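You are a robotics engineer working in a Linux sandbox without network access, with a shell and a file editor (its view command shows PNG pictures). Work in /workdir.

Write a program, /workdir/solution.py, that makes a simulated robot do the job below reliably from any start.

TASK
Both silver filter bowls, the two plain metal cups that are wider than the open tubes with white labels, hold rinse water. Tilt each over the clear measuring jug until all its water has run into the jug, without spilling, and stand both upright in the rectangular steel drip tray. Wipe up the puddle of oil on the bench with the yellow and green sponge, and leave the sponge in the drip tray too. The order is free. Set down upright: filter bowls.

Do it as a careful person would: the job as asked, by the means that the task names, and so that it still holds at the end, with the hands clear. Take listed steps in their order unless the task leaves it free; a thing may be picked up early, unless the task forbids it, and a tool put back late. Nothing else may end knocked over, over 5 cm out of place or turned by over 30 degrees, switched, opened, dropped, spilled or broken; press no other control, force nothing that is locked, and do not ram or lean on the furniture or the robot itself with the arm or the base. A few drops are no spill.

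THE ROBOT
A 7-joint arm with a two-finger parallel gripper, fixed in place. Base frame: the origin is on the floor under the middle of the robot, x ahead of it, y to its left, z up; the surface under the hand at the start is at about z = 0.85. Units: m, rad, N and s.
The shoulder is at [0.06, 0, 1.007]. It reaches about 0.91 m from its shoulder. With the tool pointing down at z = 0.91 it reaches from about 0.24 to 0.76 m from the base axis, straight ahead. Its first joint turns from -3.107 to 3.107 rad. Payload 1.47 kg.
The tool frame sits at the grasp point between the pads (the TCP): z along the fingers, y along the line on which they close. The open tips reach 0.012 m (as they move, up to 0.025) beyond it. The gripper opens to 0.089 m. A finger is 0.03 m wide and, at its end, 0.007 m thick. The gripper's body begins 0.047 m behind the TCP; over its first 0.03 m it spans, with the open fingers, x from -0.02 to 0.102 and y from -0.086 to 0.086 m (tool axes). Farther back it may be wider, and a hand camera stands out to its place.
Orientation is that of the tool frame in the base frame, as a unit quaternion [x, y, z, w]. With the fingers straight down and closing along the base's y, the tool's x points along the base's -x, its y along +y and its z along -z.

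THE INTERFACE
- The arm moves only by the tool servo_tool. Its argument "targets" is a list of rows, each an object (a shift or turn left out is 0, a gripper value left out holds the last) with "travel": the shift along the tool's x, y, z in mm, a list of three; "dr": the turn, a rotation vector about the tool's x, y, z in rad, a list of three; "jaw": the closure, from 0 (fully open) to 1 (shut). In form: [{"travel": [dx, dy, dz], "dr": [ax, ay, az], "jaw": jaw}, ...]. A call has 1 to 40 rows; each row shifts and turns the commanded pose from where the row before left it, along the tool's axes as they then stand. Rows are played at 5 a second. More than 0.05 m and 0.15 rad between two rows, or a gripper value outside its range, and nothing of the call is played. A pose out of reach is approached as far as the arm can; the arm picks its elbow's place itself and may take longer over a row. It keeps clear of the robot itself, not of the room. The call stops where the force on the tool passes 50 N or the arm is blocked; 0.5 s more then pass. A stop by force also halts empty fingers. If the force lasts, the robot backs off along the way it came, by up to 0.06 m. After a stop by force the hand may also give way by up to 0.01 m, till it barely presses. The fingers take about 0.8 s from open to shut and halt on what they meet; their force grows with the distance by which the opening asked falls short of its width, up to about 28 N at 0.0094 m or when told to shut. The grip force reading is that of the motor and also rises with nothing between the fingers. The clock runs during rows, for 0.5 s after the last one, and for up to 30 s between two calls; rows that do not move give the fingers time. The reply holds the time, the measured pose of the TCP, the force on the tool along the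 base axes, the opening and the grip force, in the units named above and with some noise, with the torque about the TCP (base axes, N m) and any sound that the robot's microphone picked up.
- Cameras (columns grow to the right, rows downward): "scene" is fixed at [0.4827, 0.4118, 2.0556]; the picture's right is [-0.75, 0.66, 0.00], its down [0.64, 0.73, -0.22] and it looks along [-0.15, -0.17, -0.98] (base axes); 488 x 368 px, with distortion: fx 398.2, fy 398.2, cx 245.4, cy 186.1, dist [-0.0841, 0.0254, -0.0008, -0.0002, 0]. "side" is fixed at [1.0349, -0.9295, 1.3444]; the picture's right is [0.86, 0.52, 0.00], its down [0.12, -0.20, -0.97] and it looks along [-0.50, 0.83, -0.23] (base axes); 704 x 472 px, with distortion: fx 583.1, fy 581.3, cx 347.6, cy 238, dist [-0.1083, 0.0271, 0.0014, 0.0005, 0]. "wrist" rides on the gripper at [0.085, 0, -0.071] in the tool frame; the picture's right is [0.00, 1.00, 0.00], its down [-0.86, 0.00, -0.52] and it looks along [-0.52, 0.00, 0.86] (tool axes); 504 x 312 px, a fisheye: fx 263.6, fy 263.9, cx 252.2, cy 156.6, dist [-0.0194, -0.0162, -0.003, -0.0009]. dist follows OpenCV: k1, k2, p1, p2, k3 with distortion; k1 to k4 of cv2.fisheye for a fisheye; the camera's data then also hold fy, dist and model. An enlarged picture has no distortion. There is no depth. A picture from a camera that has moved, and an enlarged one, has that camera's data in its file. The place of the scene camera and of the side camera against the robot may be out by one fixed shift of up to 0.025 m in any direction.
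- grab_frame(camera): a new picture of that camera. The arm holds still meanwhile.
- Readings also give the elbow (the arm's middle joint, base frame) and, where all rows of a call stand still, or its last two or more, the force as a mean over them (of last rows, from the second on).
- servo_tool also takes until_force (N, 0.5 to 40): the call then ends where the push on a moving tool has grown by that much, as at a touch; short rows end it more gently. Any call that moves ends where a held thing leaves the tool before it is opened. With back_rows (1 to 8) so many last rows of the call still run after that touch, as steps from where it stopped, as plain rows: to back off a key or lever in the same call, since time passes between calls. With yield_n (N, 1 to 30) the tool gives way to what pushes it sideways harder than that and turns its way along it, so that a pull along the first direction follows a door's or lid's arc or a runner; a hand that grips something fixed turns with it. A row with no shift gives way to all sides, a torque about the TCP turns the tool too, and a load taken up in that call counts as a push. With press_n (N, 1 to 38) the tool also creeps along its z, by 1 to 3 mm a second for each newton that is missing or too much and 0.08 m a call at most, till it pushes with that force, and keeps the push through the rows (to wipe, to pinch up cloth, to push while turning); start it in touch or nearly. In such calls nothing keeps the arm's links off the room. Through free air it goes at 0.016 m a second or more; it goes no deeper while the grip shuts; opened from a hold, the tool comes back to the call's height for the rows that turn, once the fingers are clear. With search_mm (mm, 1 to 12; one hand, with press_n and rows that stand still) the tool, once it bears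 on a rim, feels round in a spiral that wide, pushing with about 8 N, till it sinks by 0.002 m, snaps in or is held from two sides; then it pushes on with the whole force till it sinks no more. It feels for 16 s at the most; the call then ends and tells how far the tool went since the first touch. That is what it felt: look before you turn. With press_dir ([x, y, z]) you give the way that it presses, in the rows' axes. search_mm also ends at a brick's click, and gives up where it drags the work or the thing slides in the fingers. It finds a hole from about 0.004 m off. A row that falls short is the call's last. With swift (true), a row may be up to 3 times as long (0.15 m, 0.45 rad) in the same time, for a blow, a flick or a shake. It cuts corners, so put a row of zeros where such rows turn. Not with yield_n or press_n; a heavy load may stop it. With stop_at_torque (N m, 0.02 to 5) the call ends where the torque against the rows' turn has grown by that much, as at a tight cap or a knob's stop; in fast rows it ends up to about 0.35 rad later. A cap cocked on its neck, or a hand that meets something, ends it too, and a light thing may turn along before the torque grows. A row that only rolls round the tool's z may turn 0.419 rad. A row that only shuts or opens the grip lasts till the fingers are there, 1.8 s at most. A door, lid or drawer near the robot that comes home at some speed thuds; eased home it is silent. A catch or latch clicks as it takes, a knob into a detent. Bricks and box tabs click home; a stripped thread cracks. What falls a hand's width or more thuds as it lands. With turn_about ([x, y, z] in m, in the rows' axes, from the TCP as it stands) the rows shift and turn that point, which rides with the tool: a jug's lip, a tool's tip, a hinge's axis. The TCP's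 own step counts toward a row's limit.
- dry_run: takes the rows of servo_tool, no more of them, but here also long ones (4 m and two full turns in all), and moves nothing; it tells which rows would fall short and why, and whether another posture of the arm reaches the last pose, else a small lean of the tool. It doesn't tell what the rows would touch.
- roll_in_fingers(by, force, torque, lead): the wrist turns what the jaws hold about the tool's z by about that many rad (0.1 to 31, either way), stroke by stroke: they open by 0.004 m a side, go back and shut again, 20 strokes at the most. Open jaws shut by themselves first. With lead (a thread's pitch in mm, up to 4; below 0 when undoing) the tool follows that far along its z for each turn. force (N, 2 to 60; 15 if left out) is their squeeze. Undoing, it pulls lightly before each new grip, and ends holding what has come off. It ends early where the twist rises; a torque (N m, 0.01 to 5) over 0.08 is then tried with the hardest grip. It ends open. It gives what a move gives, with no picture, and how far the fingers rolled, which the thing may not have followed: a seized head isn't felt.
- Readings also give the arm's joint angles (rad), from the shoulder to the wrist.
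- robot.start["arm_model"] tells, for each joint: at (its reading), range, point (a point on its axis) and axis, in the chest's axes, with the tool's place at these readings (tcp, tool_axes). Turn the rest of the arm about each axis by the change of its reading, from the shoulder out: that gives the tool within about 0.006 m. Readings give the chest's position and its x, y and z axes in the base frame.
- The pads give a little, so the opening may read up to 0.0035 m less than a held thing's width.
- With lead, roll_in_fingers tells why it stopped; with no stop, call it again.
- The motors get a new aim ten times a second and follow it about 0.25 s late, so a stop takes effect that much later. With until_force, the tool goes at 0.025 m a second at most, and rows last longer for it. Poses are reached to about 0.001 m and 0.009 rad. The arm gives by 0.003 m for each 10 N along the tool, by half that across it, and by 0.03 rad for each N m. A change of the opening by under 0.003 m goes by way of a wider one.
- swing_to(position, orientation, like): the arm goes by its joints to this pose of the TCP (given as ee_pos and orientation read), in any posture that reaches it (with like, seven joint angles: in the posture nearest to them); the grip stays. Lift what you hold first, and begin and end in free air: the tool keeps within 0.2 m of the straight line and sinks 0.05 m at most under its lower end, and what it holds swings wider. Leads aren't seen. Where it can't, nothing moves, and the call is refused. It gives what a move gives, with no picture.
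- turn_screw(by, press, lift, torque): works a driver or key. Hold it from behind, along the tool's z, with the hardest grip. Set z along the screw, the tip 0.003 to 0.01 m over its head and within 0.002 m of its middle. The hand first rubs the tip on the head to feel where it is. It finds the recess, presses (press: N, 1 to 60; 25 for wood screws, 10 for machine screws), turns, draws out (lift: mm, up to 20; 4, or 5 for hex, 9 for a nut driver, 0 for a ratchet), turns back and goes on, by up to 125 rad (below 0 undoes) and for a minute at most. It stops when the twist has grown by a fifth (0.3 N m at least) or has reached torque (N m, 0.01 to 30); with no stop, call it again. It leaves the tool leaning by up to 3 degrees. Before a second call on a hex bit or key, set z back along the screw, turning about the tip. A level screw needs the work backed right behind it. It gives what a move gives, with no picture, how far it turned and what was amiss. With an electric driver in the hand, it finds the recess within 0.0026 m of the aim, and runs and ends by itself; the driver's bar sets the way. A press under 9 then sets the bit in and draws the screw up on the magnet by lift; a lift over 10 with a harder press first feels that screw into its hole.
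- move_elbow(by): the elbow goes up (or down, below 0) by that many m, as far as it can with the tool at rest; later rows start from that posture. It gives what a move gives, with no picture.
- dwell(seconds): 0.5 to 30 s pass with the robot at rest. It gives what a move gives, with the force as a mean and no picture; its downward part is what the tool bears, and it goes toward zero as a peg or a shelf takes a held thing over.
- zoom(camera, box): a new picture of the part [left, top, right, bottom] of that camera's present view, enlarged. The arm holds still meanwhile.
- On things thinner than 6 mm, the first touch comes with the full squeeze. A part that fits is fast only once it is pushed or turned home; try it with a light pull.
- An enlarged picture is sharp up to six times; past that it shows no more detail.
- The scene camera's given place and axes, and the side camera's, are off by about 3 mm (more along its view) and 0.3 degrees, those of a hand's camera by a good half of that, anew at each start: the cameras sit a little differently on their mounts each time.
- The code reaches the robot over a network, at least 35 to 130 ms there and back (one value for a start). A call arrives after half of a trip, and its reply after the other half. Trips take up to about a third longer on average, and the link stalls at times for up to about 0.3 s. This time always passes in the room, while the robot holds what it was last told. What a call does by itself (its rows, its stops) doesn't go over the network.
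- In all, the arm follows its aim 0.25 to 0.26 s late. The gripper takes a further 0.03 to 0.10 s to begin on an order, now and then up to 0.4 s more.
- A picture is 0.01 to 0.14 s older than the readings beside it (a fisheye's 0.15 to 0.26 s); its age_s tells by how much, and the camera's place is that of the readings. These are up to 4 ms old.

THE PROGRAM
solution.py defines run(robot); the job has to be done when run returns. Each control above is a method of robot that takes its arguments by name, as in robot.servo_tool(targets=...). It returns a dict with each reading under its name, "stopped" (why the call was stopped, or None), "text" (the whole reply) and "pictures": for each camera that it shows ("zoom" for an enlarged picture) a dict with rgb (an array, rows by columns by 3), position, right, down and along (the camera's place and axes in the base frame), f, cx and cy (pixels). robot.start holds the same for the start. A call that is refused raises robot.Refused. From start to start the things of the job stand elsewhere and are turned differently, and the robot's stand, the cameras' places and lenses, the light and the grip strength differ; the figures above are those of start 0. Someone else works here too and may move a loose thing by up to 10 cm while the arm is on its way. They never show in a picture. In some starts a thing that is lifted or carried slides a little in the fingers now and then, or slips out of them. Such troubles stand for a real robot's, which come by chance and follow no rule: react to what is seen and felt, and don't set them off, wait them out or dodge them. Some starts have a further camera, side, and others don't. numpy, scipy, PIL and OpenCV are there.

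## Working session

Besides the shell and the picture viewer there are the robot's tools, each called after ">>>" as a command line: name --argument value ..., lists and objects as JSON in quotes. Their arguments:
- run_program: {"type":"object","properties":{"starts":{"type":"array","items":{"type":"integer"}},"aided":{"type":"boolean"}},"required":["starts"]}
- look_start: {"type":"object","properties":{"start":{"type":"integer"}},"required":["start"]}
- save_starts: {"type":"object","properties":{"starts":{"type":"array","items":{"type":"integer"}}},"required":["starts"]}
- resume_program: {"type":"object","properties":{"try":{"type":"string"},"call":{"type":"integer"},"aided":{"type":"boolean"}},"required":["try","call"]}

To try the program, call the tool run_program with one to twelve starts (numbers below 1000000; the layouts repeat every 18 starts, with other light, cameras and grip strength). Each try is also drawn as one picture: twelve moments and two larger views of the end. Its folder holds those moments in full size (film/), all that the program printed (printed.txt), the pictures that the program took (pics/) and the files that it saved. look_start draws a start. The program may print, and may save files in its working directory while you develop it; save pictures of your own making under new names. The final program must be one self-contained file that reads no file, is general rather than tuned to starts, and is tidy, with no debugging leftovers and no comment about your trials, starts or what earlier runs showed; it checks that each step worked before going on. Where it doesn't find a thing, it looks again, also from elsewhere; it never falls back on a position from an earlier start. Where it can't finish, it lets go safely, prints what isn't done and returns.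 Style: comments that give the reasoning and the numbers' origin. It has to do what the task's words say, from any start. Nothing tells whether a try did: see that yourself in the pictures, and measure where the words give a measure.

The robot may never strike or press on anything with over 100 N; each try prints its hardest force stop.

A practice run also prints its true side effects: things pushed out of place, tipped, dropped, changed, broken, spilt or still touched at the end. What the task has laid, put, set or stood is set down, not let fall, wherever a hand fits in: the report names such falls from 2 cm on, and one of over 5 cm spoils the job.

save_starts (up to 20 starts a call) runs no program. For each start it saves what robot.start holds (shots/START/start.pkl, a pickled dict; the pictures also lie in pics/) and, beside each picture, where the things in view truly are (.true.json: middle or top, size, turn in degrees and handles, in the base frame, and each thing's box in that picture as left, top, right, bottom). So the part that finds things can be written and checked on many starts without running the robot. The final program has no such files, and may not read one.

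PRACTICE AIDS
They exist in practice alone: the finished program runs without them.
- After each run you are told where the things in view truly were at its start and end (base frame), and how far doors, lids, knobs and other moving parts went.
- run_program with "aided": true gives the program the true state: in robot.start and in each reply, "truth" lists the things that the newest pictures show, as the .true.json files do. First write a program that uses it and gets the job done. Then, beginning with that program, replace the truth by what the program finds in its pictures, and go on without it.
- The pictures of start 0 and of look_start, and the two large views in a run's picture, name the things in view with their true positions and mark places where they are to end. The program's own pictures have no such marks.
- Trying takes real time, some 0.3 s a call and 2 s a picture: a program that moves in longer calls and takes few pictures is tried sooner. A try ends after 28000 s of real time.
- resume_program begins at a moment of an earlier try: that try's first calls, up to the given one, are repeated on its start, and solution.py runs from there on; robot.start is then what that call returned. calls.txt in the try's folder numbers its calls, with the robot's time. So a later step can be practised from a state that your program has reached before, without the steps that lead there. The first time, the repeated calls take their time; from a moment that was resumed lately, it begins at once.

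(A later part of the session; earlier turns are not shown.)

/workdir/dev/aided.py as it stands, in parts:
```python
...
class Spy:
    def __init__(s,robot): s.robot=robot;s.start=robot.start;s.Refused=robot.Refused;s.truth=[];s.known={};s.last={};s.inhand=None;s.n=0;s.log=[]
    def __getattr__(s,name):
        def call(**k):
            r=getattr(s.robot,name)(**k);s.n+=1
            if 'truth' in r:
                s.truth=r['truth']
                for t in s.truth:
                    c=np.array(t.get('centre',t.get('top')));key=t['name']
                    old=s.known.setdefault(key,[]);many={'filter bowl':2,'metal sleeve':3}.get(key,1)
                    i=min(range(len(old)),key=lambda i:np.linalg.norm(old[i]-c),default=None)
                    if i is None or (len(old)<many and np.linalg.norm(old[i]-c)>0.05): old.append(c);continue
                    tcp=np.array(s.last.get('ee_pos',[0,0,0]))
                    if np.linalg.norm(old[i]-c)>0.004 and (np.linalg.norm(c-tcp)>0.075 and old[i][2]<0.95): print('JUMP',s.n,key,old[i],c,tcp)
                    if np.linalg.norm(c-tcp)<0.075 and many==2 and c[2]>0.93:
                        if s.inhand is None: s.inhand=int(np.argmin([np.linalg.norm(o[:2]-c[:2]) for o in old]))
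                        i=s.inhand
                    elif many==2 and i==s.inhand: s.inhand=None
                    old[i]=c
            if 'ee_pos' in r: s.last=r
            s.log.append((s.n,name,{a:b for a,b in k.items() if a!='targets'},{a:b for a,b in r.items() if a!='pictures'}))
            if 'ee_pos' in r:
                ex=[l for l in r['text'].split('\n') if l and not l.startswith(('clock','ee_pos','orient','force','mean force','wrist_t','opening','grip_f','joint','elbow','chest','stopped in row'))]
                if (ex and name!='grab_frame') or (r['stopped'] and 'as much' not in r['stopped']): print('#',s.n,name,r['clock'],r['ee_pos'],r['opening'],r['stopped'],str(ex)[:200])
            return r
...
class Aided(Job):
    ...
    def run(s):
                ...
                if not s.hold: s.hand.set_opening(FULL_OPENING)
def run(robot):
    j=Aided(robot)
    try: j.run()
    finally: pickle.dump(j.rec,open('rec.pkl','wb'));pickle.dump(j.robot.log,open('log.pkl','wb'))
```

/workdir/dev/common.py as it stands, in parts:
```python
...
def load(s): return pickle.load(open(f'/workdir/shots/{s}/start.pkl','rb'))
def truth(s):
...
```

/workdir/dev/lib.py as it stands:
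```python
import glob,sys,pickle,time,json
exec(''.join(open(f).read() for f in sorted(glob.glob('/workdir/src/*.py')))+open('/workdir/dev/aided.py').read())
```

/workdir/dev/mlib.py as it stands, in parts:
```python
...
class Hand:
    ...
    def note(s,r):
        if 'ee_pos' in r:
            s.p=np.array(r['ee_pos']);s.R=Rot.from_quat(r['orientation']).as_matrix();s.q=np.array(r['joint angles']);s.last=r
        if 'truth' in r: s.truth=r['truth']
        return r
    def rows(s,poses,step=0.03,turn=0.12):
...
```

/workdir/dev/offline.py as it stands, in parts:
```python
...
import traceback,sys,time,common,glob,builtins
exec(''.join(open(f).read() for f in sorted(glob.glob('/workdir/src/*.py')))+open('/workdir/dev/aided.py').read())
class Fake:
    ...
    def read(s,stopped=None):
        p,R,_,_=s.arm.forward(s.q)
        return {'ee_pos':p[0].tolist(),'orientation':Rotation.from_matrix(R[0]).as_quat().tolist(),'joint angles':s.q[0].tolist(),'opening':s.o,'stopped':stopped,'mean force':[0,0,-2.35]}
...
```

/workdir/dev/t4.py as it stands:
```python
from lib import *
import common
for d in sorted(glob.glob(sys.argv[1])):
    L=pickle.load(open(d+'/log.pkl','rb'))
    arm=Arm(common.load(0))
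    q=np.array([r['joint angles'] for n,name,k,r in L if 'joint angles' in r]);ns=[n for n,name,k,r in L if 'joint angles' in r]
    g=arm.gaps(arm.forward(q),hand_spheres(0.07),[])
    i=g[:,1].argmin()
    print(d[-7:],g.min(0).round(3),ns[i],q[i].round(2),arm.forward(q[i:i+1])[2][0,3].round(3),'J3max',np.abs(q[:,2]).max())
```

>>> run_program --starts '[53,52,54,55,56,57]' --aided true

```text
start 53: the program ran to its end; ended at 368 s after 275 calls; force stops 0; side effects: none; picture: runs/016_start53/film.png
truly, at the start (base frame, m): filter bowl middle [0.303, 0.142, 0.91], turned 149.0 degrees; measuring jug middle [0.456, 0.06, 0.922], turned -49.0 degrees; drip tray top [0.674, -0.103, 0.854], turned 134.0 degrees; filter bowl middle [0.159, 0.424, 0.91], turned 152.0 degrees; sponge middle [0.403, 0.431, 0.866]
truly, at the end (base frame, m): filter bowl middle [0.701, -0.195, 0.914], turned -109.0 degrees; measuring jug middle [0.456, 0.06, 0.922], turned -49.0 degrees; drip tray top [0.674, -0.103, 0.854], turned 134.0 degrees; filter bowl middle [0.582, -0.074, 0.914], turned 68.0 degrees; sponge middle [0.683, -0.095, 0.87]; drip tray middle [0.674, -0.103, 0.875], turned 134.0 degrees
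truly, parts that move: tare key slides from 0 (shut) to 2 (open) mm: -0 at the start, -0 to -0 on the way, -0 at the end; ultrasonic bath power button slides from 0 (shut) to 2 (open) mm: -0 at the start, -0 to -0 on the way, -0 at the end; ultrasonic bath timer knob turns from 0 (shut) to 270 (open) degrees: 0 at the start, 0 to 0 on the way, 0 at the end
74 -0.103  0.875] [ 0.674 -0.103  0.854] [0.5277 0.0408 1.2407]
JUMP 249 nut [0.356 0.581 0.868] [0.355 0.553 0.868] [0.4051 0.2339 1.2407]
JUMP 258 nut [0.355 0.553 0.868] [0.328 0.58  0.868] [0.1329 0.4103 1.2405]
JUMP 258 nut [0.328 0.58  0.868] [0.355 0.553 0.868] [0.1329 0.4103 1.2405]
JUMP 258 nut [0.355 0.553 0.868] [0.356 0.581 0.868] [0.1329 0.4103 1.2405]
JUMP 259 nut [0.356 0.581 0.868] [0.328 0.58  0.868] [0.1461 0.4919 1.2396]
JUMP 259 nut [0.328 0.58  0.868] [0.355 0.553 0.868] [0.1461 0.4919 1.2396]
JUMP 259 nut [0.355 0.553 0.868] [0.356 0.581 0.868] [0.1461 0.4919 1.2396]
JUMP 260 nut [0.356 0.581 0.868] [0.328 0.58  0.868] [0.146  0.492  1.2394]
JUMP 260 nut [0.328 0.58  0.868] [0.355 0.553 0.868] [0.146  0.492  1.2394]
JUMP 260 nut [0.355 0.553 0.868] [0.356 0.581 0.868] [0.146  0.492  1.2394]
JUMP 261 nut [0.356 0.581 0.868] [0.355 0.553 0.868] [0.146  0.492  1.2394]
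JUMP 261 nut [0.355 0.553 0.868] [0.328 0.58  0.868] [0.146  0.492  1.2394]
JUMP 261 nut [0.328 0.58  0.868] [0.356 0.581 0.868] [0.146  0.492  1.2394]
JUMP 262 nut [0.356 0.581 0.868] [0.355 0.553 0.868] [0.3461 0.4107 1.2414]
JUMP 262 nut [0.355 0.553 0.868] [0.328 0.58  0.868] [0.3461 0.4107 1.2414]
JUMP 262 nut [0.328 0.58  0.868] [0.356 0.581 0.868] [0.3461 0.4107 1.2414]
JUMP 263 nut [0.356 0.581 0.868] [0.355 0.553 0.868] [0.346  0.4106 1.2414]
JUMP 263 nut [0.355 0.553 0.868] [0.328 0.58  0.868] [0.346  0.4106 1.2414]
JUMP 263 nut [0.328 0.58  0.868] [0.356 0.581 0.868] [0.346  0.4106 1.2414]
JUMP 270 drip tray [ 0.674 -0.103  0.854] [ 0.674 -0.103  0.875] [0.5656 0.1592 1.2403]
JUMP 271 drip tray [ 0.674 -0.103  0.875] [ 0.674 -0.103  0.854] [0.5963 0.047  1.2396]
JUMP 271 drip tray [ 0.674 -0.103  0.854] [ 0.674 -0.103  0.875] [0.5963 0.047  1.2396]
JUMP 272 drip tray [ 0.674 -0.103  0.875] [ 0.674 -0.103  0.854] [0.5964 0.0468 1.2396]
JUMP 272 drip tray [ 0.674 -0.103  0.854] [ 0.674 -0.103  0.875] [0.5964 0.0468 1.2396]
JUMP 273 drip tray [ 0.674 -0.103  0.875] [ 0.674 -0.103  0.854] [0.5964 0.0468 1.2396]
JUMP 273 drip tray [ 0.674 -0.103  0.854] [ 0.674 -0.103  0.875] [0.5964 0.0468 1.2396]
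JUMP 274 drip tray [ 0.674 -0.103  0.875] [ 0.674 -0.103  0.854] [ 0.605  -0.1981  1.2408]
JUMP 274 drip tray [ 0.674 -0.103  0.854] [ 0.674 -0.103  0.875] [ 0.605  -0.1981  1.2408]
JUMP 275 drip tray [ 0.674 -0.103  0.875] [ 0.674 -0.103  0.854] [ 0.605  -0.1979  1.2409]
JUMP 275 drip tray [ 0.674 -0.103  0.854] [ 0.674 -0.103  0.875] [ 0.605  -0.1979  1.2409]
oil 0 
DONE

start 52: the program ran to its end; ended at 418 s after 297 calls; force stops 0; side effects: none; picture: runs/016_start52/film.png
truly, at the start (base frame, m): filter bowl middle [0.4, 0.265, 0.91], turned 141.0 degrees; measuring jug middle [0.444, 0.064, 0.922], turned -136.0 degrees; drip tray top [0.649, -0.076, 0.854], turned -44.0 degrees; filter bowl middle [0.167, 0.363, 0.91], turned -77.0 degrees; sponge middle [0.403, 0.431, 0.866]
truly, at the end (base frame, m): filter bowl middle [0.679, -0.17, 0.914], turned 95.0 degrees; measuring jug middle [0.444, 0.064, 0.922], turned -136.0 degrees; drip tray top [0.649, -0.076, 0.854], turned -44.0 degrees; filter bowl middle [0.557, -0.046, 0.914], turned -177.0 degrees; sponge middle [0.638, -0.054, 0.87]; drip tray middle [0.649, -0.076, 0.875], turned -44.0 degrees
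truly, parts that move: tare key slides from 0 (shut) to 2 (open) mm: -0 at the start, -0 to -0 on the way, -0 at the end; ultrasonic bath power button slides from 0 (shut) to 2 (open) mm: -0 at the start, -0 to -0 on the way, -0 at the end; ultrasonic bath timer knob turns from 0 (shut) to 270 (open) degrees: 0 at the start, 0 to 0 on the way, 0 at the end
 [0.355 0.553 0.868] [0.328 0.58  0.868] [0.4234 0.2098 1.2402]
JUMP 272 nut [0.328 0.58  0.868] [0.355 0.553 0.868] [0.2893 0.3266 1.2381]
JUMP 279 nut [0.355 0.553 0.868] [0.328 0.58  0.868] [0.1317 0.3953 1.2359]
JUMP 279 nut [0.328 0.58  0.868] [0.355 0.553 0.868] [0.1317 0.3953 1.2359]
JUMP 279 nut [0.355 0.553 0.868] [0.355 0.581 0.868] [0.1317 0.3953 1.2359]
JUMP 280 nut [0.355 0.581 0.868] [0.328 0.58  0.868] [0.1477 0.4928 1.2399]
JUMP 280 nut [0.328 0.58  0.868] [0.355 0.553 0.868] [0.1477 0.4928 1.2399]
JUMP 280 nut [0.355 0.553 0.868] [0.355 0.581 0.868] [0.1477 0.4928 1.2399]
JUMP 281 nut [0.355 0.581 0.868] [0.328 0.58  0.868] [0.1474 0.4926 1.2398]
JUMP 281 nut [0.328 0.58  0.868] [0.355 0.553 0.868] [0.1474 0.4926 1.2398]
JUMP 281 nut [0.355 0.553 0.868] [0.355 0.581 0.868] [0.1474 0.4926 1.2398]
JUMP 282 nut [0.355 0.581 0.868] [0.355 0.553 0.868] [0.1474 0.4926 1.2398]
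JUMP 282 nut [0.355 0.553 0.868] [0.355 0.581 0.868] [0.1474 0.4926 1.2398]
JUMP 282 nut [0.355 0.581 0.868] [0.328 0.58  0.868] [0.1474 0.4926 1.2398]
JUMP 283 nut [0.328 0.58  0.868] [0.355 0.553 0.868] [0.3464 0.4101 1.2418]
JUMP 283 nut [0.355 0.553 0.868] [0.355 0.581 0.868] [0.3464 0.4101 1.2418]
JUMP 283 nut [0.355 0.581 0.868] [0.328 0.58  0.868] [0.3464 0.4101 1.2418]
JUMP 284 nut [0.328 0.58  0.868] [0.355 0.553 0.868] [0.3466 0.41   1.2418]
JUMP 284 nut [0.355 0.553 0.868] [0.355 0.581 0.868] [0.3466 0.41   1.2418]
JUMP 284 nut [0.355 0.581 0.868] [0.328 0.58  0.868] [0.3466 0.41   1.2418]
JUMP 292 drip tray [ 0.649 -0.076  0.854] [ 0.649 -0.076  0.875] [0.5663 0.1614 1.2408]
JUMP 293 drip tray [ 0.649 -0.076  0.875] [ 0.649 -0.076  0.854] [0.5989 0.045  1.2401]
JUMP 293 drip tray [ 0.649 -0.076  0.854] [ 0.649 -0.076  0.875] [0.5989 0.045  1.2401]
JUMP 294 drip tray [ 0.649 -0.076  0.875] [ 0.649 -0.076  0.854] [0.5984 0.044  1.2403]
JUMP 294 drip tray [ 0.649 -0.076  0.854] [ 0.649 -0.076  0.875] [0.5984 0.044  1.2403]
JUMP 295 drip tray [ 0.649 -0.076  0.875] [ 0.649 -0.076  0.854] [0.5984 0.044  1.2403]
JUMP 295 drip tray [ 0.649 -0.076  0.854] [ 0.649 -0.076  0.875] [0.5984 0.044  1.2403]
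JUMP 296 drip tray [ 0.649 -0.076  0.875] [ 0.649 -0.076  0.854] [ 0.6063 -0.197   1.2416]
JUMP 296 drip tray [ 0.649 -0.076  0.854] [ 0.649 -0.076  0.875] [ 0.6063 -0.197   1.2416]
JUMP 297 drip tray [ 0.649 -0.076  0.875] [ 0.649 -0.076  0.854] [ 0.6061 -0.1972  1.2416]
JUMP 297 drip tray [ 0.649 -0.076  0.854] [ 0.649 -0.076  0.875] [ 0.6061 -0.1972  1.2416]
oil 0 
DONE

start 54: the program ran to its end; ended at 406 s after 284 calls; force stops 0; side effects: none; picture: runs/016_start54/film.png
truly, at the start (base frame, m): filter bowl middle [0.285, 0.412, 0.91], turned 42.0 degrees; measuring jug middle [0.354, 0.184, 0.922], turned 48.0 degrees; drip tray top [0.578, -0.066, 0.854], turned 45.0 degrees; filter bowl middle [0.073, 0.368, 0.91], turned -14.0 degrees; sponge middle [0.52, 0.481, 0.866]
truly, at the end (base frame, m): filter bowl middle [0.607, 0.026, 0.914], turned 159.0 degrees; measuring jug middle [0.354, 0.184, 0.922], turned 48.0 degrees; drip tray top [0.578, -0.066, 0.854], turned 45.0 degrees; filter bowl middle [0.487, -0.096, 0.914], turned 123.0 degrees; sponge middle [0.607, -0.056, 0.87]; drip tray middle [0.578, -0.066, 0.875], turned 45.0 degrees
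truly, parts that move: tare key slides from 0 (shut) to 2 (open) mm: -0 at the start, -0 to -0 on the way, -0 at the end; ultrasonic bath power button slides from 0 (shut) to 2 (open) mm: -0 at the start, -0 to -0 on the way, -0 at the end; ultrasonic bath timer knob turns from 0 (shut) to 270 (open) degrees: 0 at the start, 0 to 0 on the way, 0 at the end
78 -0.066  0.875] [ 0.578 -0.066  0.854] [0.5292 0.0402 1.2396]
JUMP 258 nut [0.328 0.58  0.868] [0.355 0.553 0.868] [0.4241 0.2099 1.2406]
JUMP 264 nut [0.355 0.553 0.868] [0.328 0.58  0.868] [0.1285 0.394  1.2407]
JUMP 267 nut [0.328 0.58  0.868] [0.355 0.553 0.868] [0.1356 0.4267 1.2408]
JUMP 267 nut [0.355 0.553 0.868] [0.356 0.581 0.868] [0.1356 0.4267 1.2408]
JUMP 268 nut [0.356 0.581 0.868] [0.328 0.58  0.868] [0.1457 0.4926 1.2397]
JUMP 268 nut [0.328 0.58  0.868] [0.355 0.553 0.868] [0.1457 0.4926 1.2397]
JUMP 268 nut [0.355 0.553 0.868] [0.356 0.581 0.868] [0.1457 0.4926 1.2397]
JUMP 269 nut [0.356 0.581 0.868] [0.328 0.58  0.868] [0.1457 0.4923 1.2397]
JUMP 269 nut [0.328 0.58  0.868] [0.355 0.553 0.868] [0.1457 0.4923 1.2397]
JUMP 269 nut [0.355 0.553 0.868] [0.356 0.581 0.868] [0.1457 0.4923 1.2397]
JUMP 270 nut [0.356 0.581 0.868] [0.355 0.553 0.868] [0.1457 0.4923 1.2397]
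JUMP 270 nut [0.355 0.553 0.868] [0.356 0.581 0.868] [0.1457 0.4923 1.2397]
JUMP 270 nut [0.356 0.581 0.868] [0.328 0.58  0.868] [0.1457 0.4923 1.2397]
JUMP 271 nut [0.328 0.58  0.868] [0.355 0.553 0.868] [0.3464 0.4113 1.2394]
JUMP 271 nut [0.355 0.553 0.868] [0.356 0.581 0.868] [0.3464 0.4113 1.2394]
JUMP 271 nut [0.356 0.581 0.868] [0.328 0.58  0.868] [0.3464 0.4113 1.2394]
JUMP 272 nut [0.328 0.58  0.868] [0.355 0.553 0.868] [0.3466 0.4112 1.2393]
JUMP 272 nut [0.355 0.553 0.868] [0.356 0.581 0.868] [0.3466 0.4112 1.2393]
JUMP 272 nut [0.356 0.581 0.868] [0.328 0.58  0.868] [0.3466 0.4112 1.2393]
JUMP 279 drip tray [ 0.578 -0.066  0.854] [ 0.578 -0.066  0.875] [0.549  0.1939 1.2401]
JUMP 280 drip tray [ 0.578 -0.066  0.875] [ 0.578 -0.066  0.854] [0.5981 0.0469 1.2406]
JUMP 280 drip tray [ 0.578 -0.066  0.854] [ 0.578 -0.066  0.875] [0.5981 0.0469 1.2406]
JUMP 281 drip tray [ 0.578 -0.066  0.875] [ 0.578 -0.066  0.854] [0.598  0.0471 1.2403]
JUMP 281 drip tray [ 0.578 -0.066  0.854] [ 0.578 -0.066  0.875] [0.598  0.0471 1.2403]
JUMP 282 drip tray [ 0.578 -0.066  0.875] [ 0.578 -0.066  0.854] [0.598  0.0471 1.2403]
JUMP 282 drip tray [ 0.578 -0.066  0.854] [ 0.578 -0.066  0.875] [0.598  0.0471 1.2403]
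JUMP 283 drip tray [ 0.578 -0.066  0.875] [ 0.578 -0.066  0.854] [ 0.6041 -0.1985  1.2399]
JUMP 283 drip tray [ 0.578 -0.066  0.854] [ 0.578 -0.066  0.875] [ 0.6041 -0.1985  1.2399]
JUMP 284 drip tray [ 0.578 -0.066  0.875] [ 0.578 -0.066  0.854] [ 0.604  -0.1983  1.2401]
JUMP 284 drip tray [ 0.578 -0.066  0.854] [ 0.578 -0.066  0.875] [ 0.604  -0.1983  1.2401]
oil 0 
DONE

start 55: the program ran to its end; ended at 358 s after 263 calls; force stops 0; side effects: none; picture: runs/016_start55/film.png
truly, at the start (base frame, m): filter bowl middle [0.328, 0.194, 0.91], turned -54.0 degrees; measuring jug middle [0.531, 0.048, 0.922], turned -154.0 degrees; drip tray top [0.723, -0.181, 0.854], turned 141.0 degrees; filter bowl middle [0.233, 0.312, 0.91], turned -54.0 degrees; sponge middle [0.462, 0.488, 0.866]
truly, at the end (base frame, m): filter bowl middle [0.764, -0.272, 0.914], turned 113.0 degrees; measuring jug middle [0.531, 0.048, 0.922], turned -154.0 degrees; drip tray top [0.723, -0.181, 0.854], turned 141.0 degrees; filter bowl middle [0.628, -0.162, 0.914], turned -161.0 degrees; sponge middle [0.733, -0.172, 0.87]; drip tray middle [0.723, -0.181, 0.875], turned 141.0 degrees
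truly, parts that move: tare key slides from 0 (shut) to 2 (open) mm: -0 at the start, -0 to -0 on the way, -0 at the end; ultrasonic bath power button slides from 0 (shut) to 2 (open) mm: -0 at the start, -0 to -0 on the way, -0 at the end; ultrasonic bath timer knob turns from 0 (shut) to 270 (open) degrees: 0 at the start, 0 to 0 on the way, 0 at the end; sander trigger turns from 0 (shut) to 6 (open) degrees: -0 at the start, -0 to -0 on the way, -0 at the end
.723 -0.181  0.854] [ 0.5481 -0.1781  1.2407]
JUMP 224 drip tray [ 0.723 -0.181  0.854] [ 0.723 -0.181  0.875] [ 0.5481 -0.1781  1.2407]
JUMP 225 drip tray [ 0.723 -0.181  0.875] [ 0.723 -0.181  0.854] [ 0.5497 -0.1776  1.2401]
JUMP 225 drip tray [ 0.723 -0.181  0.854] [ 0.723 -0.181  0.875] [ 0.5497 -0.1776  1.2401]
JUMP 226 drip tray [ 0.723 -0.181  0.875] [ 0.723 -0.181  0.854] [ 0.5496 -0.1775  1.2402]
JUMP 226 drip tray [ 0.723 -0.181  0.854] [ 0.723 -0.181  0.875] [ 0.5496 -0.1775  1.2402]
JUMP 227 drip tray [ 0.723 -0.181  0.875] [ 0.723 -0.181  0.854] [ 0.5496 -0.1775  1.2402]
JUMP 236 nut [0.355 0.581 0.868] [0.355 0.553 0.868] [0.4262 0.211  1.2414]
JUMP 245 nut [0.355 0.553 0.868] [0.328 0.58  0.868] [0.1287 0.3942 1.2393]
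JUMP 245 nut [0.328 0.58  0.868] [0.355 0.553 0.868] [0.1287 0.3942 1.2393]
JUMP 245 nut [0.355 0.553 0.868] [0.355 0.581 0.868] [0.1287 0.3942 1.2393]
JUMP 246 nut [0.355 0.581 0.868] [0.328 0.58  0.868] [0.1451 0.4928 1.2385]
JUMP 246 nut [0.328 0.58  0.868] [0.355 0.553 0.868] [0.1451 0.4928 1.2385]
JUMP 246 nut [0.355 0.553 0.868] [0.355 0.581 0.868] [0.1451 0.4928 1.2385]
JUMP 247 nut [0.355 0.581 0.868] [0.328 0.58  0.868] [0.1451 0.4926 1.2389]
JUMP 247 nut [0.328 0.58  0.868] [0.355 0.553 0.868] [0.1451 0.4926 1.2389]
JUMP 247 nut [0.355 0.553 0.868] [0.355 0.581 0.868] [0.1451 0.4926 1.2389]
JUMP 248 nut [0.355 0.581 0.868] [0.355 0.553 0.868] [0.1451 0.4926 1.2389]
JUMP 248 nut [0.355 0.553 0.868] [0.328 0.58  0.868] [0.1451 0.4926 1.2389]
JUMP 248 nut [0.328 0.58  0.868] [0.355 0.581 0.868] [0.1451 0.4926 1.2389]
JUMP 249 nut [0.355 0.581 0.868] [0.355 0.553 0.868] [0.3455 0.4104 1.2415]
JUMP 249 nut [0.355 0.553 0.868] [0.328 0.58  0.868] [0.3455 0.4104 1.2415]
JUMP 249 nut [0.328 0.58  0.868] [0.355 0.581 0.868] [0.3455 0.4104 1.2415]
JUMP 250 nut [0.355 0.581 0.868] [0.355 0.553 0.868] [0.3454 0.4105 1.2418]
JUMP 250 nut [0.355 0.553 0.868] [0.328 0.58  0.868] [0.3454 0.4105 1.2418]
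JUMP 250 nut [0.328 0.58  0.868] [0.355 0.581 0.868] [0.3454 0.4105 1.2418]
JUMP 261 drip tray [ 0.723 -0.181  0.854] [ 0.723 -0.181  0.875] [0.5993 0.0473 1.2382]
JUMP 262 drip tray [ 0.723 -0.181  0.875] [ 0.723 -0.181  0.854] [ 0.6066 -0.1984  1.2406]
JUMP 262 drip tray [ 0.723 -0.181  0.854] [ 0.723 -0.181  0.875] [ 0.6066 -0.1984  1.2406]
JUMP 263 drip tray [ 0.723 -0.181  0.875] [ 0.723 -0.181  0.854] [ 0.6063 -0.1989  1.2406]
JUMP 263 drip tray [ 0.723 -0.181  0.854] [ 0.723 -0.181  0.875] [ 0.6063 -0.1989  1.2406]
oil 0 
DONE

start 56: the program ran to its end; ended at 382 s after 289 calls; force stops 0; side effects: none; picture: runs/016_start56/film.png
truly, at the start (base frame, m): filter bowl middle [0.438, 0.179, 0.91], turned 115.0 degrees; measuring jug middle [0.505, 0.067, 0.922], turned 45.0 degrees; drip tray top [0.668, -0.14, 0.854], turned -67.0 degrees; filter bowl middle [0.325, 0.246, 0.91], turned 161.0 degrees; sponge middle [0.318, 0.419, 0.866]
truly, at the end (base frame, m): filter bowl middle [0.725, -0.145, 0.914], turned -96.0 degrees; measuring jug middle [0.505, 0.067, 0.922], turned 45.0 degrees; drip tray top [0.668, -0.14, 0.854], turned -67.0 degrees; filter bowl middle [0.657, -0.239, 0.914], turned 18.0 degrees; sponge middle [0.612, -0.104, 0.87]; drip tray middle [0.668, -0.14, 0.875], turned -67.0 degrees
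truly, parts that move: tare key slides from 0 (shut) to 2 (open) mm: -0 at the start, -0 to -0 on the way, -0 at the end; ultrasonic bath power button slides from 0 (shut) to 2 (open) mm: -0 at the start, -0 to -0 on the way, -0 at the end; ultrasonic bath timer knob turns from 0 (shut) to 270 (open) degrees: 0 at the start, 0 to 0 on the way, 0 at the end
5  0.914] [ 0.657 -0.239  0.914] [0.5112 0.2599 1.2411]
JUMP 282 filter bowl [ 0.657 -0.239  0.914] [ 0.725 -0.145  0.914] [0.5673 0.1589 1.2407]
JUMP 282 filter bowl [ 0.725 -0.145  0.914] [ 0.657 -0.239  0.914] [0.5673 0.1589 1.2407]
JUMP 283 filter bowl [ 0.657 -0.239  0.914] [ 0.725 -0.145  0.914] [0.5657 0.1595 1.2393]
JUMP 283 filter bowl [ 0.725 -0.145  0.914] [ 0.657 -0.239  0.914] [0.5657 0.1595 1.2393]
JUMP 284 filter bowl [ 0.657 -0.239  0.914] [ 0.725 -0.145  0.914] [0.5654 0.1594 1.2399]
JUMP 284 filter bowl [ 0.725 -0.145  0.914] [ 0.657 -0.239  0.914] [0.5654 0.1594 1.2399]
JUMP 284 drip tray [ 0.668 -0.14   0.854] [ 0.668 -0.14   0.875] [0.5654 0.1594 1.2399]
JUMP 285 filter bowl [ 0.657 -0.239  0.914] [ 0.725 -0.145  0.914] [0.5979 0.0481 1.2411]
JUMP 285 drip tray [ 0.668 -0.14   0.875] [ 0.668 -0.14   0.854] [0.5979 0.0481 1.2411]
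JUMP 285 filter bowl [ 0.725 -0.145  0.914] [ 0.657 -0.239  0.914] [0.5979 0.0481 1.2411]
JUMP 285 drip tray [ 0.668 -0.14   0.854] [ 0.668 -0.14   0.875] [0.5979 0.0481 1.2411]
JUMP 286 filter bowl [ 0.657 -0.239  0.914] [ 0.725 -0.145  0.914] [0.5979 0.048  1.241 ]
JUMP 286 drip tray [ 0.668 -0.14   0.875] [ 0.668 -0.14   0.854] [0.5979 0.048  1.241 ]
JUMP 286 filter bowl [ 0.725 -0.145  0.914] [ 0.657 -0.239  0.914] [0.5979 0.048  1.241 ]
JUMP 286 drip tray [ 0.668 -0.14   0.854] [ 0.668 -0.14   0.875] [0.5979 0.048  1.241 ]
JUMP 287 filter bowl [ 0.657 -0.239  0.914] [ 0.725 -0.145  0.914] [0.5979 0.048  1.241 ]
JUMP 287 drip tray [ 0.668 -0.14   0.875] [ 0.668 -0.14   0.854] [0.5979 0.048  1.241 ]
JUMP 287 filter bowl [ 0.725 -0.145  0.914] [ 0.657 -0.239  0.914] [0.5979 0.048  1.241 ]
JUMP 287 drip tray [ 0.668 -0.14   0.854] [ 0.668 -0.14   0.875] [0.5979 0.048  1.241 ]
JUMP 288 filter bowl [ 0.657 -0.239  0.914] [ 0.725 -0.145  0.914] [ 0.6064 -0.198   1.2399]
JUMP 288 drip tray [ 0.668 -0.14   0.875] [ 0.668 -0.14   0.854] [ 0.6064 -0.198   1.2399]
JUMP 288 filter bowl [ 0.725 -0.145  0.914] [ 0.657 -0.239  0.914] [ 0.6064 -0.198   1.2399]
JUMP 288 drip tray [ 0.668 -0.14   0.854] [ 0.668 -0.14   0.875] [ 0.6064 -0.198   1.2399]
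JUMP 289 filter bowl [ 0.657 -0.239  0.914] [ 0.725 -0.145  0.914] [ 0.6063 -0.1979  1.2401]
JUMP 289 drip tray [ 0.668 -0.14   0.875] [ 0.668 -0.14   0.854] [ 0.6063 -0.1979  1.2401]
JUMP 289 filter bowl [ 0.725 -0.145  0.914] [ 0.657 -0.239  0.914] [ 0.6063 -0.1979  1.2401]
JUMP 289 drip tray [ 0.668 -0.14   0.854] [ 0.668 -0.14   0.875] [ 0.6063 -0.1979  1.2401]
oil 0 
DONE

start 57: the program ran to its end; ended at 382 s after 271 calls; force stops 0; side effects: none; picture: runs/016_start57/film.png
truly, at the start (base frame, m): filter bowl middle [0.406, 0.225, 0.91], turned 138.0 degrees; measuring jug middle [0.45, 0.04, 0.922], turned 23.0 degrees; drip tray top [0.665, -0.113, 0.854], turned -45.0 degrees; filter bowl middle [0.232, 0.344, 0.91], turned 41.0 degrees; sponge middle [0.258, 0.465, 0.866]
truly, at the end (base frame, m): filter bowl middle [0.694, -0.21, 0.914], turned 130.0 degrees; measuring jug middle [0.45, 0.04, 0.922], turned 23.0 degrees; drip tray top [0.665, -0.113, 0.854], turned -45.0 degrees; filter bowl middle [0.719, -0.1, 0.914], turned -136.0 degrees; sponge middle [0.618, -0.085, 0.87]; drip tray middle [0.665, -0.113, 0.875], turned -45.0 degrees
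truly, parts that move: tare key slides from 0 (shut) to 2 (open) mm: -0 at the start, -0 to -0 on the way, -0 at the end; ultrasonic bath power button slides from 0 (shut) to 2 (open) mm: -0 at the start, -0 to -0 on the way, -0 at the end; ultrasonic bath timer knob turns from 0 (shut) to 270 (open) degrees: 0 at the start, 0 to 0 on the way, 0 at the end
   0.914] [ 0.719 -0.1    0.914] [0.5086 0.2642 1.2426]
JUMP 264 filter bowl [ 0.719 -0.1    0.914] [ 0.694 -0.21   0.914] [0.5618 0.1593 1.2403]
JUMP 264 filter bowl [ 0.694 -0.21   0.914] [ 0.719 -0.1    0.914] [0.5618 0.1593 1.2403]
JUMP 265 filter bowl [ 0.719 -0.1    0.914] [ 0.694 -0.21   0.914] [0.5614 0.1591 1.2408]
JUMP 265 filter bowl [ 0.694 -0.21   0.914] [ 0.719 -0.1    0.914] [0.5614 0.1591 1.2408]
JUMP 266 filter bowl [ 0.719 -0.1    0.914] [ 0.694 -0.21   0.914] [0.5613 0.1594 1.2406]
JUMP 266 filter bowl [ 0.694 -0.21   0.914] [ 0.719 -0.1    0.914] [0.5613 0.1594 1.2406]
JUMP 266 drip tray [ 0.665 -0.113  0.854] [ 0.665 -0.113  0.875] [0.5613 0.1594 1.2406]
JUMP 267 filter bowl [ 0.719 -0.1    0.914] [ 0.694 -0.21   0.914] [0.6005 0.0468 1.2417]
JUMP 267 drip tray [ 0.665 -0.113  0.875] [ 0.665 -0.113  0.854] [0.6005 0.0468 1.2417]
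JUMP 267 filter bowl [ 0.694 -0.21   0.914] [ 0.719 -0.1    0.914] [0.6005 0.0468 1.2417]
JUMP 267 drip tray [ 0.665 -0.113  0.854] [ 0.665 -0.113  0.875] [0.6005 0.0468 1.2417]
JUMP 268 filter bowl [ 0.719 -0.1    0.914] [ 0.694 -0.21   0.914] [0.6003 0.0471 1.242 ]
JUMP 268 drip tray [ 0.665 -0.113  0.875] [ 0.665 -0.113  0.854] [0.6003 0.0471 1.242 ]
JUMP 268 filter bowl [ 0.694 -0.21   0.914] [ 0.719 -0.1    0.914] [0.6003 0.0471 1.242 ]
JUMP 268 drip tray [ 0.665 -0.113  0.854] [ 0.665 -0.113  0.875] [0.6003 0.0471 1.242 ]
JUMP 269 filter bowl [ 0.719 -0.1    0.914] [ 0.694 -0.21   0.914] [0.6003 0.0471 1.242 ]
JUMP 269 drip tray [ 0.665 -0.113  0.875] [ 0.665 -0.113  0.854] [0.6003 0.0471 1.242 ]
JUMP 269 filter bowl [ 0.694 -0.21   0.914] [ 0.719 -0.1    0.914] [0.6003 0.0471 1.242 ]
JUMP 269 drip tray [ 0.665 -0.113  0.854] [ 0.665 -0.113  0.875] [0.6003 0.0471 1.242 ]
JUMP 270 filter bowl [ 0.719 -0.1    0.914] [ 0.694 -0.21   0.914] [ 0.6032 -0.1975  1.2383]
JUMP 270 drip tray [ 0.665 -0.113  0.875] [ 0.665 -0.113  0.854] [ 0.6032 -0.1975  1.2383]
JUMP 270 filter bowl [ 0.694 -0.21   0.914] [ 0.719 -0.1    0.914] [ 0.6032 -0.1975  1.2383]
JUMP 270 drip tray [ 0.665 -0.113  0.854] [ 0.665 -0.113  0.875] [ 0.6032 -0.1975  1.2383]
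JUMP 271 filter bowl [ 0.719 -0.1    0.914] [ 0.694 -0.21   0.914] [ 0.6033 -0.1971  1.2387]
JUMP 271 drip tray [ 0.665 -0.113  0.875] [ 0.665 -0.113  0.854] [ 0.6033 -0.1971  1.2387]
JUMP 271 filter bowl [ 0.694 -0.21   0.914] [ 0.719 -0.1    0.914] [ 0.6033 -0.1971  1.2387]
JUMP 271 drip tray [ 0.665 -0.113  0.854] [ 0.665 -0.113  0.875] [ 0.6033 -0.1971  1.2387]
oil 0 
DONE
```

```bash
cd /workdir/dev; python - <<'E'
s=open('aided.py').read()
a=s.index("            if 'truth' in r:\n");b=s.index("            s.log.append((s.n")
s=s[:a]+"            if 'truth' in r: s.truth=r['truth']\n"+s[b:]
s=s.replace("s.known={};s.last={};s.inhand=None;","")
s=s.replace("def run(robot):\n    j=Aided(robot)","def run(robot):\n    import sys;sys.stdout=open('out.txt','w',buffering=1)\n    j=Aided(robot)")
open('aided.py','w').write(s)
E
for d in ../runs/016_start*; do echo == $d; grep -v JUMP $d/printed.txt | cut -c1-150; done; cd ..; python dev/t4.py '/workdir/runs/016_start*'
```

```text
== ../runs/016_start52
oil 502 [0.474 0.337]
hold 72 check_bowl [ 0. -0.  2. -0.] 30 0.0728
hold 91 check_bowl [-4.  0.  3.  1.] 30 0.0728
poured about 141 ml; the bowl weighs 2.40 N
hold 110 check_bowl [-5.  1.  3. -1.] 30 0.0723
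hold 114 check_bowl [-4.  0.  3.  1.] 30 0.0723
sponge 140 check_sponge [ 4.  0. 26.] 0.0476 5.8
oil left 0
hold 200 check_bowl [-1.  1.  1. -0.] 30 0.0723
poured about 148 ml; the bowl weighs 2.43 N
hold 237 check_bowl [-1.  0.  4. -2.] 30 0.0716
hold 250 check_bowl [-1. -0.  3.  1.] 30 0.0716
oil 0 
DONE
== ../runs/016_start53
oil 524 [0.474 0.334]
sponge 60 check_sponge [ 0. -0. 26.] 0.0479 5.0
oil left 0
hold 120 check_bowl [-1.  0.  0. -0.] 30 0.0726
poured about 144 ml; the bowl weighs 2.37 N
hold 196 check_bowl [ 1. -0. -0. -0.] 30 0.0712
poured about 151 ml; the bowl weighs 2.26 N
oil 0 
DONE
== ../runs/016_start54
oil 503 [0.475 0.338]
sponge 62 check_sponge [ 0. -0. 27.] 0.0473 4.1
oil left 0
hold 130 check_bowl [ 1. -0.  0. -0.] 30 0.072
hold 140 check_bowl [-2.  0.  3.  1.] 30 0.0712
poured about 142 ml; the bowl weighs 2.45 N
hold 149 check_bowl [-1.  0.  3. -1.] 30 0.0712
hold 167 check_bowl [-2.  0.  2.  1.] 30 0.0712
hold 203 check_bowl [ 1.  1.  1. -0.] 30 0.0722
poured about 147 ml; the bowl weighs 2.38 N
hold 223 check_bowl [ 6.  0. -2. -0.] 30 0.0709
oil 0 
DONE
== ../runs/016_start55
oil 504 [0.475 0.338]
sponge 59 check_sponge [ 2. -0. 28.] 0.0473 4.6
oil left 0
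hold 117 check_bowl [ 0.  0.  2. -0.] 45 0.0723
poured about 139 ml; the bowl weighs 2.44 N
hold 181 check_bowl [ 0.  0. -1. -0.] 30 0.0727
poured about 151 ml; the bowl weighs 2.31 N
oil 0 
DONE
== ../runs/016_start56
oil 490 [0.51  0.299]
hold 77 check_bowl [ 1. -0. -0. -0.] 30 0.0725
hold 91 check_bowl [1. 0. 2. 2.] 30 0.0718
poured about 159 ml; the bowl weighs 2.36 N
hold 100 check_bowl [ 1. -0.  2.  0.] 30 0.0718
MOVED bowl [ 0.722 -0.148] [ 0.725 -0.145] 123 [ 0.71 -0.15  0.94  0.56  0.53 -0.  ] stand_bowl/recheck/view
sponge 148 check_sponge [-3.  0. 26.] 0.0476 5.1
oil left 0
hold 202 check_bowl [-1. -0.  0. -0.] 30 0.0728
poured about 121 ml; the bowl weighs 2.48 N
oil 0 
DONE
== ../runs/016_start57
oil 519 [0.512 0.298]
hold 67 check_bowl [ 0.  0.  3. -0.] 30 0.0722
poured about 166 ml; the bowl weighs 2.17 N
hold 142 check_bowl [-1.  0.  2. -0.] 30 0.0727
poured about 146 ml; the bowl weighs 2.40 N
sponge 200 check_sponge [-1.  0. 26.] 0.0476 5.3
oil left 0
oil 0 
DONE
start52 [ 0.111 -0.001  0.016  0.165  0.099] 208 [-0.18 -0.81  0.45  2.41 -0.17  0.88  0.76] [-0.114  0.054  1.243] J3max 0.545
start53 [0.096 0.013 0.018 0.071 0.045] 101 [ 0.42 -0.72  0.46  2.26 -0.38  1.48  1.5 ] [-0.094 -0.043  1.258] J3max 1.187
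start54 [0.078 0.002 0.018 0.054 0.029] 151 [-0.22 -0.69  0.38  2.33 -0.1   0.86  0.55] [-0.081  0.052  1.264] J3max 1.169
start55 [ 0.094 -0.002 -0.005  0.112  0.076] 182 [-0.46 -0.61  0.41  2.23  0.4   0.9  -0.3 ] [-0.047  0.076  1.274] J3max 0.993
start56 [0.096 0.013 0.016 0.096 0.06 ] 203 [-0.4  -0.44  0.45  2.12  0.32  0.83 -0.23] [-0.007  0.053  1.292] J3max 0.897
start57 [ 0.088 -0.008  0.02   0.066  0.04 ] 94 [-0.29 -0.85  0.4   2.55  0.33  0.58 -0.04] [-0.114  0.073  1.237] J3max 1.215
```

```bash
cd /workdir/dev; cat > moved.py <<'E'
from lib import *
import common
for d in sorted(sum((glob.glob('/workdir/runs/'+a) for a in sys.argv[1:]),[])):
    try: R=pickle.load(open(d+'/rec.pkl','rb'))
    except Exception: continue
    n=int(d.split('start')[1]);seen={}
    for t in common.truth(n%18): seen.setdefault(t['name'],[]).append((-1,np.array(t.get('centre',t.get('top')))))
    out=[]
    for r in R:
        r=r if isinstance(r,dict) else dict(truth=r[-1] if isinstance(r[-1],list) else r[1],n=0)
        for t in r['truth']:
            c=np.array(t.get('centre',t.get('top')));old=seen.setdefault(t['name'],[])
            if c[2]>0.93 and t['name'] in('filter bowl','sponge'): continue
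            if not any(np.linalg.norm(c[:2]-o[:2])<0.006 for _,o in old):
                if any(k>=0 for k,_ in old) or t['name'] in('filter bowl','sponge','measuring jug','drip tray'):
                    if t['name'] not in('nut',) and not(t['name'] in('filter bowl','sponge') and abs(c[2]-(0.914 if t['name']!='sponge' else 0.87))<0.0015) and not (r.get('hold') and np.linalg.norm(c-r['pose'][:3])<0.07):
                        out.append(f"{t['name']}@{r.get('n')}:{c.tolist()} d={min([np.linalg.norm(c[:2]-o[:2]) for _,o in old],default=9):.3f}")
                old.append((r.get('n',0),c))
    print(d[14:],' ; '.join(out)[:300])
E
python moved.py '009_*' '010_*' '01[456]_*' | awk 'NF>1'
```

```text
014_start48 metal sleeve@176:[0.972, 0.018, 0.905] d=0.108 ; metal sleeve@181:[0.951, 0.117, 0.905] d=0.101
015_start45 metal sleeve@111:[1.008, -0.017, 0.905] d=0.108 ; metal sleeve@111:[0.986, 0.082, 0.905] d=0.101
015_start46 measuring jug@101:[0.595, 0.038, 0.922] d=0.035 ; filter bowl@101:[0.596, 0.17, 0.886] d=0.179 ; metal sleeve@223:[0.986, 0.081, 0.905] d=0.114 ; filter bowl@232:[0.594, 0.164, 0.886] d=0.006 ; filter bowl@299:[0.593, 0.158, 0.886] d=0.006 ; filter bowl@368:[0.588, 0.151, 0.886] d=0.009
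015_start47 metal sleeve@103:[0.916, 0.081, 0.905] d=0.115 ; metal sleeve@208:[0.937, -0.018, 0.905] d=0.101
015_start49 metal sleeve@120:[0.972, -0.053, 0.905] d=0.108 ; metal sleeve@120:[0.951, 0.046, 0.905] d=0.101
015_start50 metal sleeve@63:[0.951, 0.117, 0.905] d=0.115 ; metal sleeve@165:[0.972, 0.018, 0.905] d=0.101
015_start51 metal sleeve@115:[0.937, -0.018, 0.905] d=0.108 ; metal sleeve@120:[0.916, 0.081, 0.905] d=0.101
015_start52 metal sleeve@37:[0.88, 0.117, 0.905] d=0.115 ; measuring jug@107:[0.448, 0.042, 0.922] d=0.022 ; metal sleeve@124:[0.902, 0.018, 0.905] d=0.101
015_start53 metal sleeve@30:[0.88, 0.117, 0.905] d=0.115 ; measuring jug@162:[0.462, 0.018, 0.922] d=0.042 ; metal sleeve@177:[0.902, 0.018, 0.905] d=0.101
016_start52 metal sleeve@37:[0.88, 0.117, 0.905] d=0.115 ; metal sleeve@114:[0.902, 0.018, 0.905] d=0.101
016_start53 metal sleeve@29:[0.88, 0.117, 0.905] d=0.115 ; metal sleeve@84:[0.902, 0.018, 0.905] d=0.101
016_start54 metal sleeve@40:[0.88, 0.117, 0.905] d=0.115 ; metal sleeve@91:[0.902, 0.018, 0.905] d=0.101
016_start55 metal sleeve@29:[0.88, 0.117, 0.905] d=0.115 ; metal sleeve@129:[0.902, 0.018, 0.905] d=0.101
016_start56 metal sleeve@118:[0.937, -0.017, 0.905] d=0.108 ; metal sleeve@118:[0.916, 0.082, 0.905] d=0.101
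016_start57 metal sleeve@111:[0.937, -0.018, 0.905] d=0.108 ; metal sleeve@111:[0.916, 0.081, 0.905] d=0.101
```

```bash
cd /workdir/dev; cat > recm.py <<'E'
from lib import *
# recm.py run cols scale i j k...
R=pickle.load(open(f'/workdir/runs/{sys.argv[1]}/rec.pkl','rb'));cols=int(sys.argv[2]);sc=float(sys.argv[3])
if len(sys.argv)==4:
    print(' '.join(f"{i}:{r['tag'].split('/')[0][:9]}.{r['tag'].split('/')[1][:7]}" for i,r in enumerate(R)));sys.exit()
ims=[]
for i in map(int,sys.argv[4:]):
    r=R[i];im=r['pic']['rgb'][:,:,::-1].copy()
    cs,_=cv2.findContours(r['free'],cv2.RETR_LIST,cv2.CHAIN_APPROX_NONE);cv2.drawContours(im,cs,-1,(255,0,255),1)
    im=cv2.resize(im,None,fx=sc,fy=sc,interpolation=cv2.INTER_AREA);cv2.putText(im,f"{i} {r['tag'][:-5]}",(3,12),0,0.4,(0,255,255),1);ims.append(im)
while len(ims)%cols: ims.append(0*ims[0])
cv2.imwrite('m.png',np.vstack([np.hstack(ims[k:k+cols]) for k in range(0,len(ims),cols)]))
E
python recm.py 016_start56 4 0.8;  python recm.py 016_start56 4 0.8 10 12 13 14 15 16 17 19 20 21 22 25 26 27 29 30 31 32 33 34
```

```text
0:survey.sweep 1:survey.sweep 2:survey.sweep 3:survey.sweep 4:survey.sweep 5:survey.sweep 6:survey.sweep 7:survey.sweep 8:survey.sweep 9:survey.sweep 10:look_at.look_fr 11:look_at.recheck 12:take_bowl.recheck 13:take_bowl.recheck 14:take_bowl.recheck 15:take_bowl.recheck 16:take_bowl.check_b 17:look_at.look_fr 18:look_at.recheck 19:pour.check_b 20:pour.recheck 21:pour.check_b 22:look_at.look_fr 23:look_at.recheck 24:stand_bow.check_b 25:stand_bow.check_b 26:stand_bow.recheck 27:look_at.look_fr 28:look_at.recheck 29:take_spon.recheck 30:take_spon.recheck 31:take_spon.check_s 32:wipe.check_s 33:wipe.check_s 34:look_for_.look_fr 35:look_at.look_fr 36:look_at.recheck 37:look_at.look_fr 38:look_at.recheck 39:take_bowl.recheck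 40:take_bowl.recheck 41:take_bowl.recheck 42:take_bowl.recheck 43:take_bowl.check_b 44:look_at.look_fr 45:look_at.recheck 46:pour.check_b 47:pour.recheck 48:pour.check_b 49:look_at.look_fr 50:look_at.recheck 51:stand_bow.check_b 52:stand_bow.check_b 53:stand_bow.recheck 54:survey.sweep 55:survey.sweep 56:survey.sweep 57:survey.sweep 58:survey.sweep 59:survey.sweep 60:survey.sweep 61:survey.sweep 62:survey.sweep 63:survey.sweep
```

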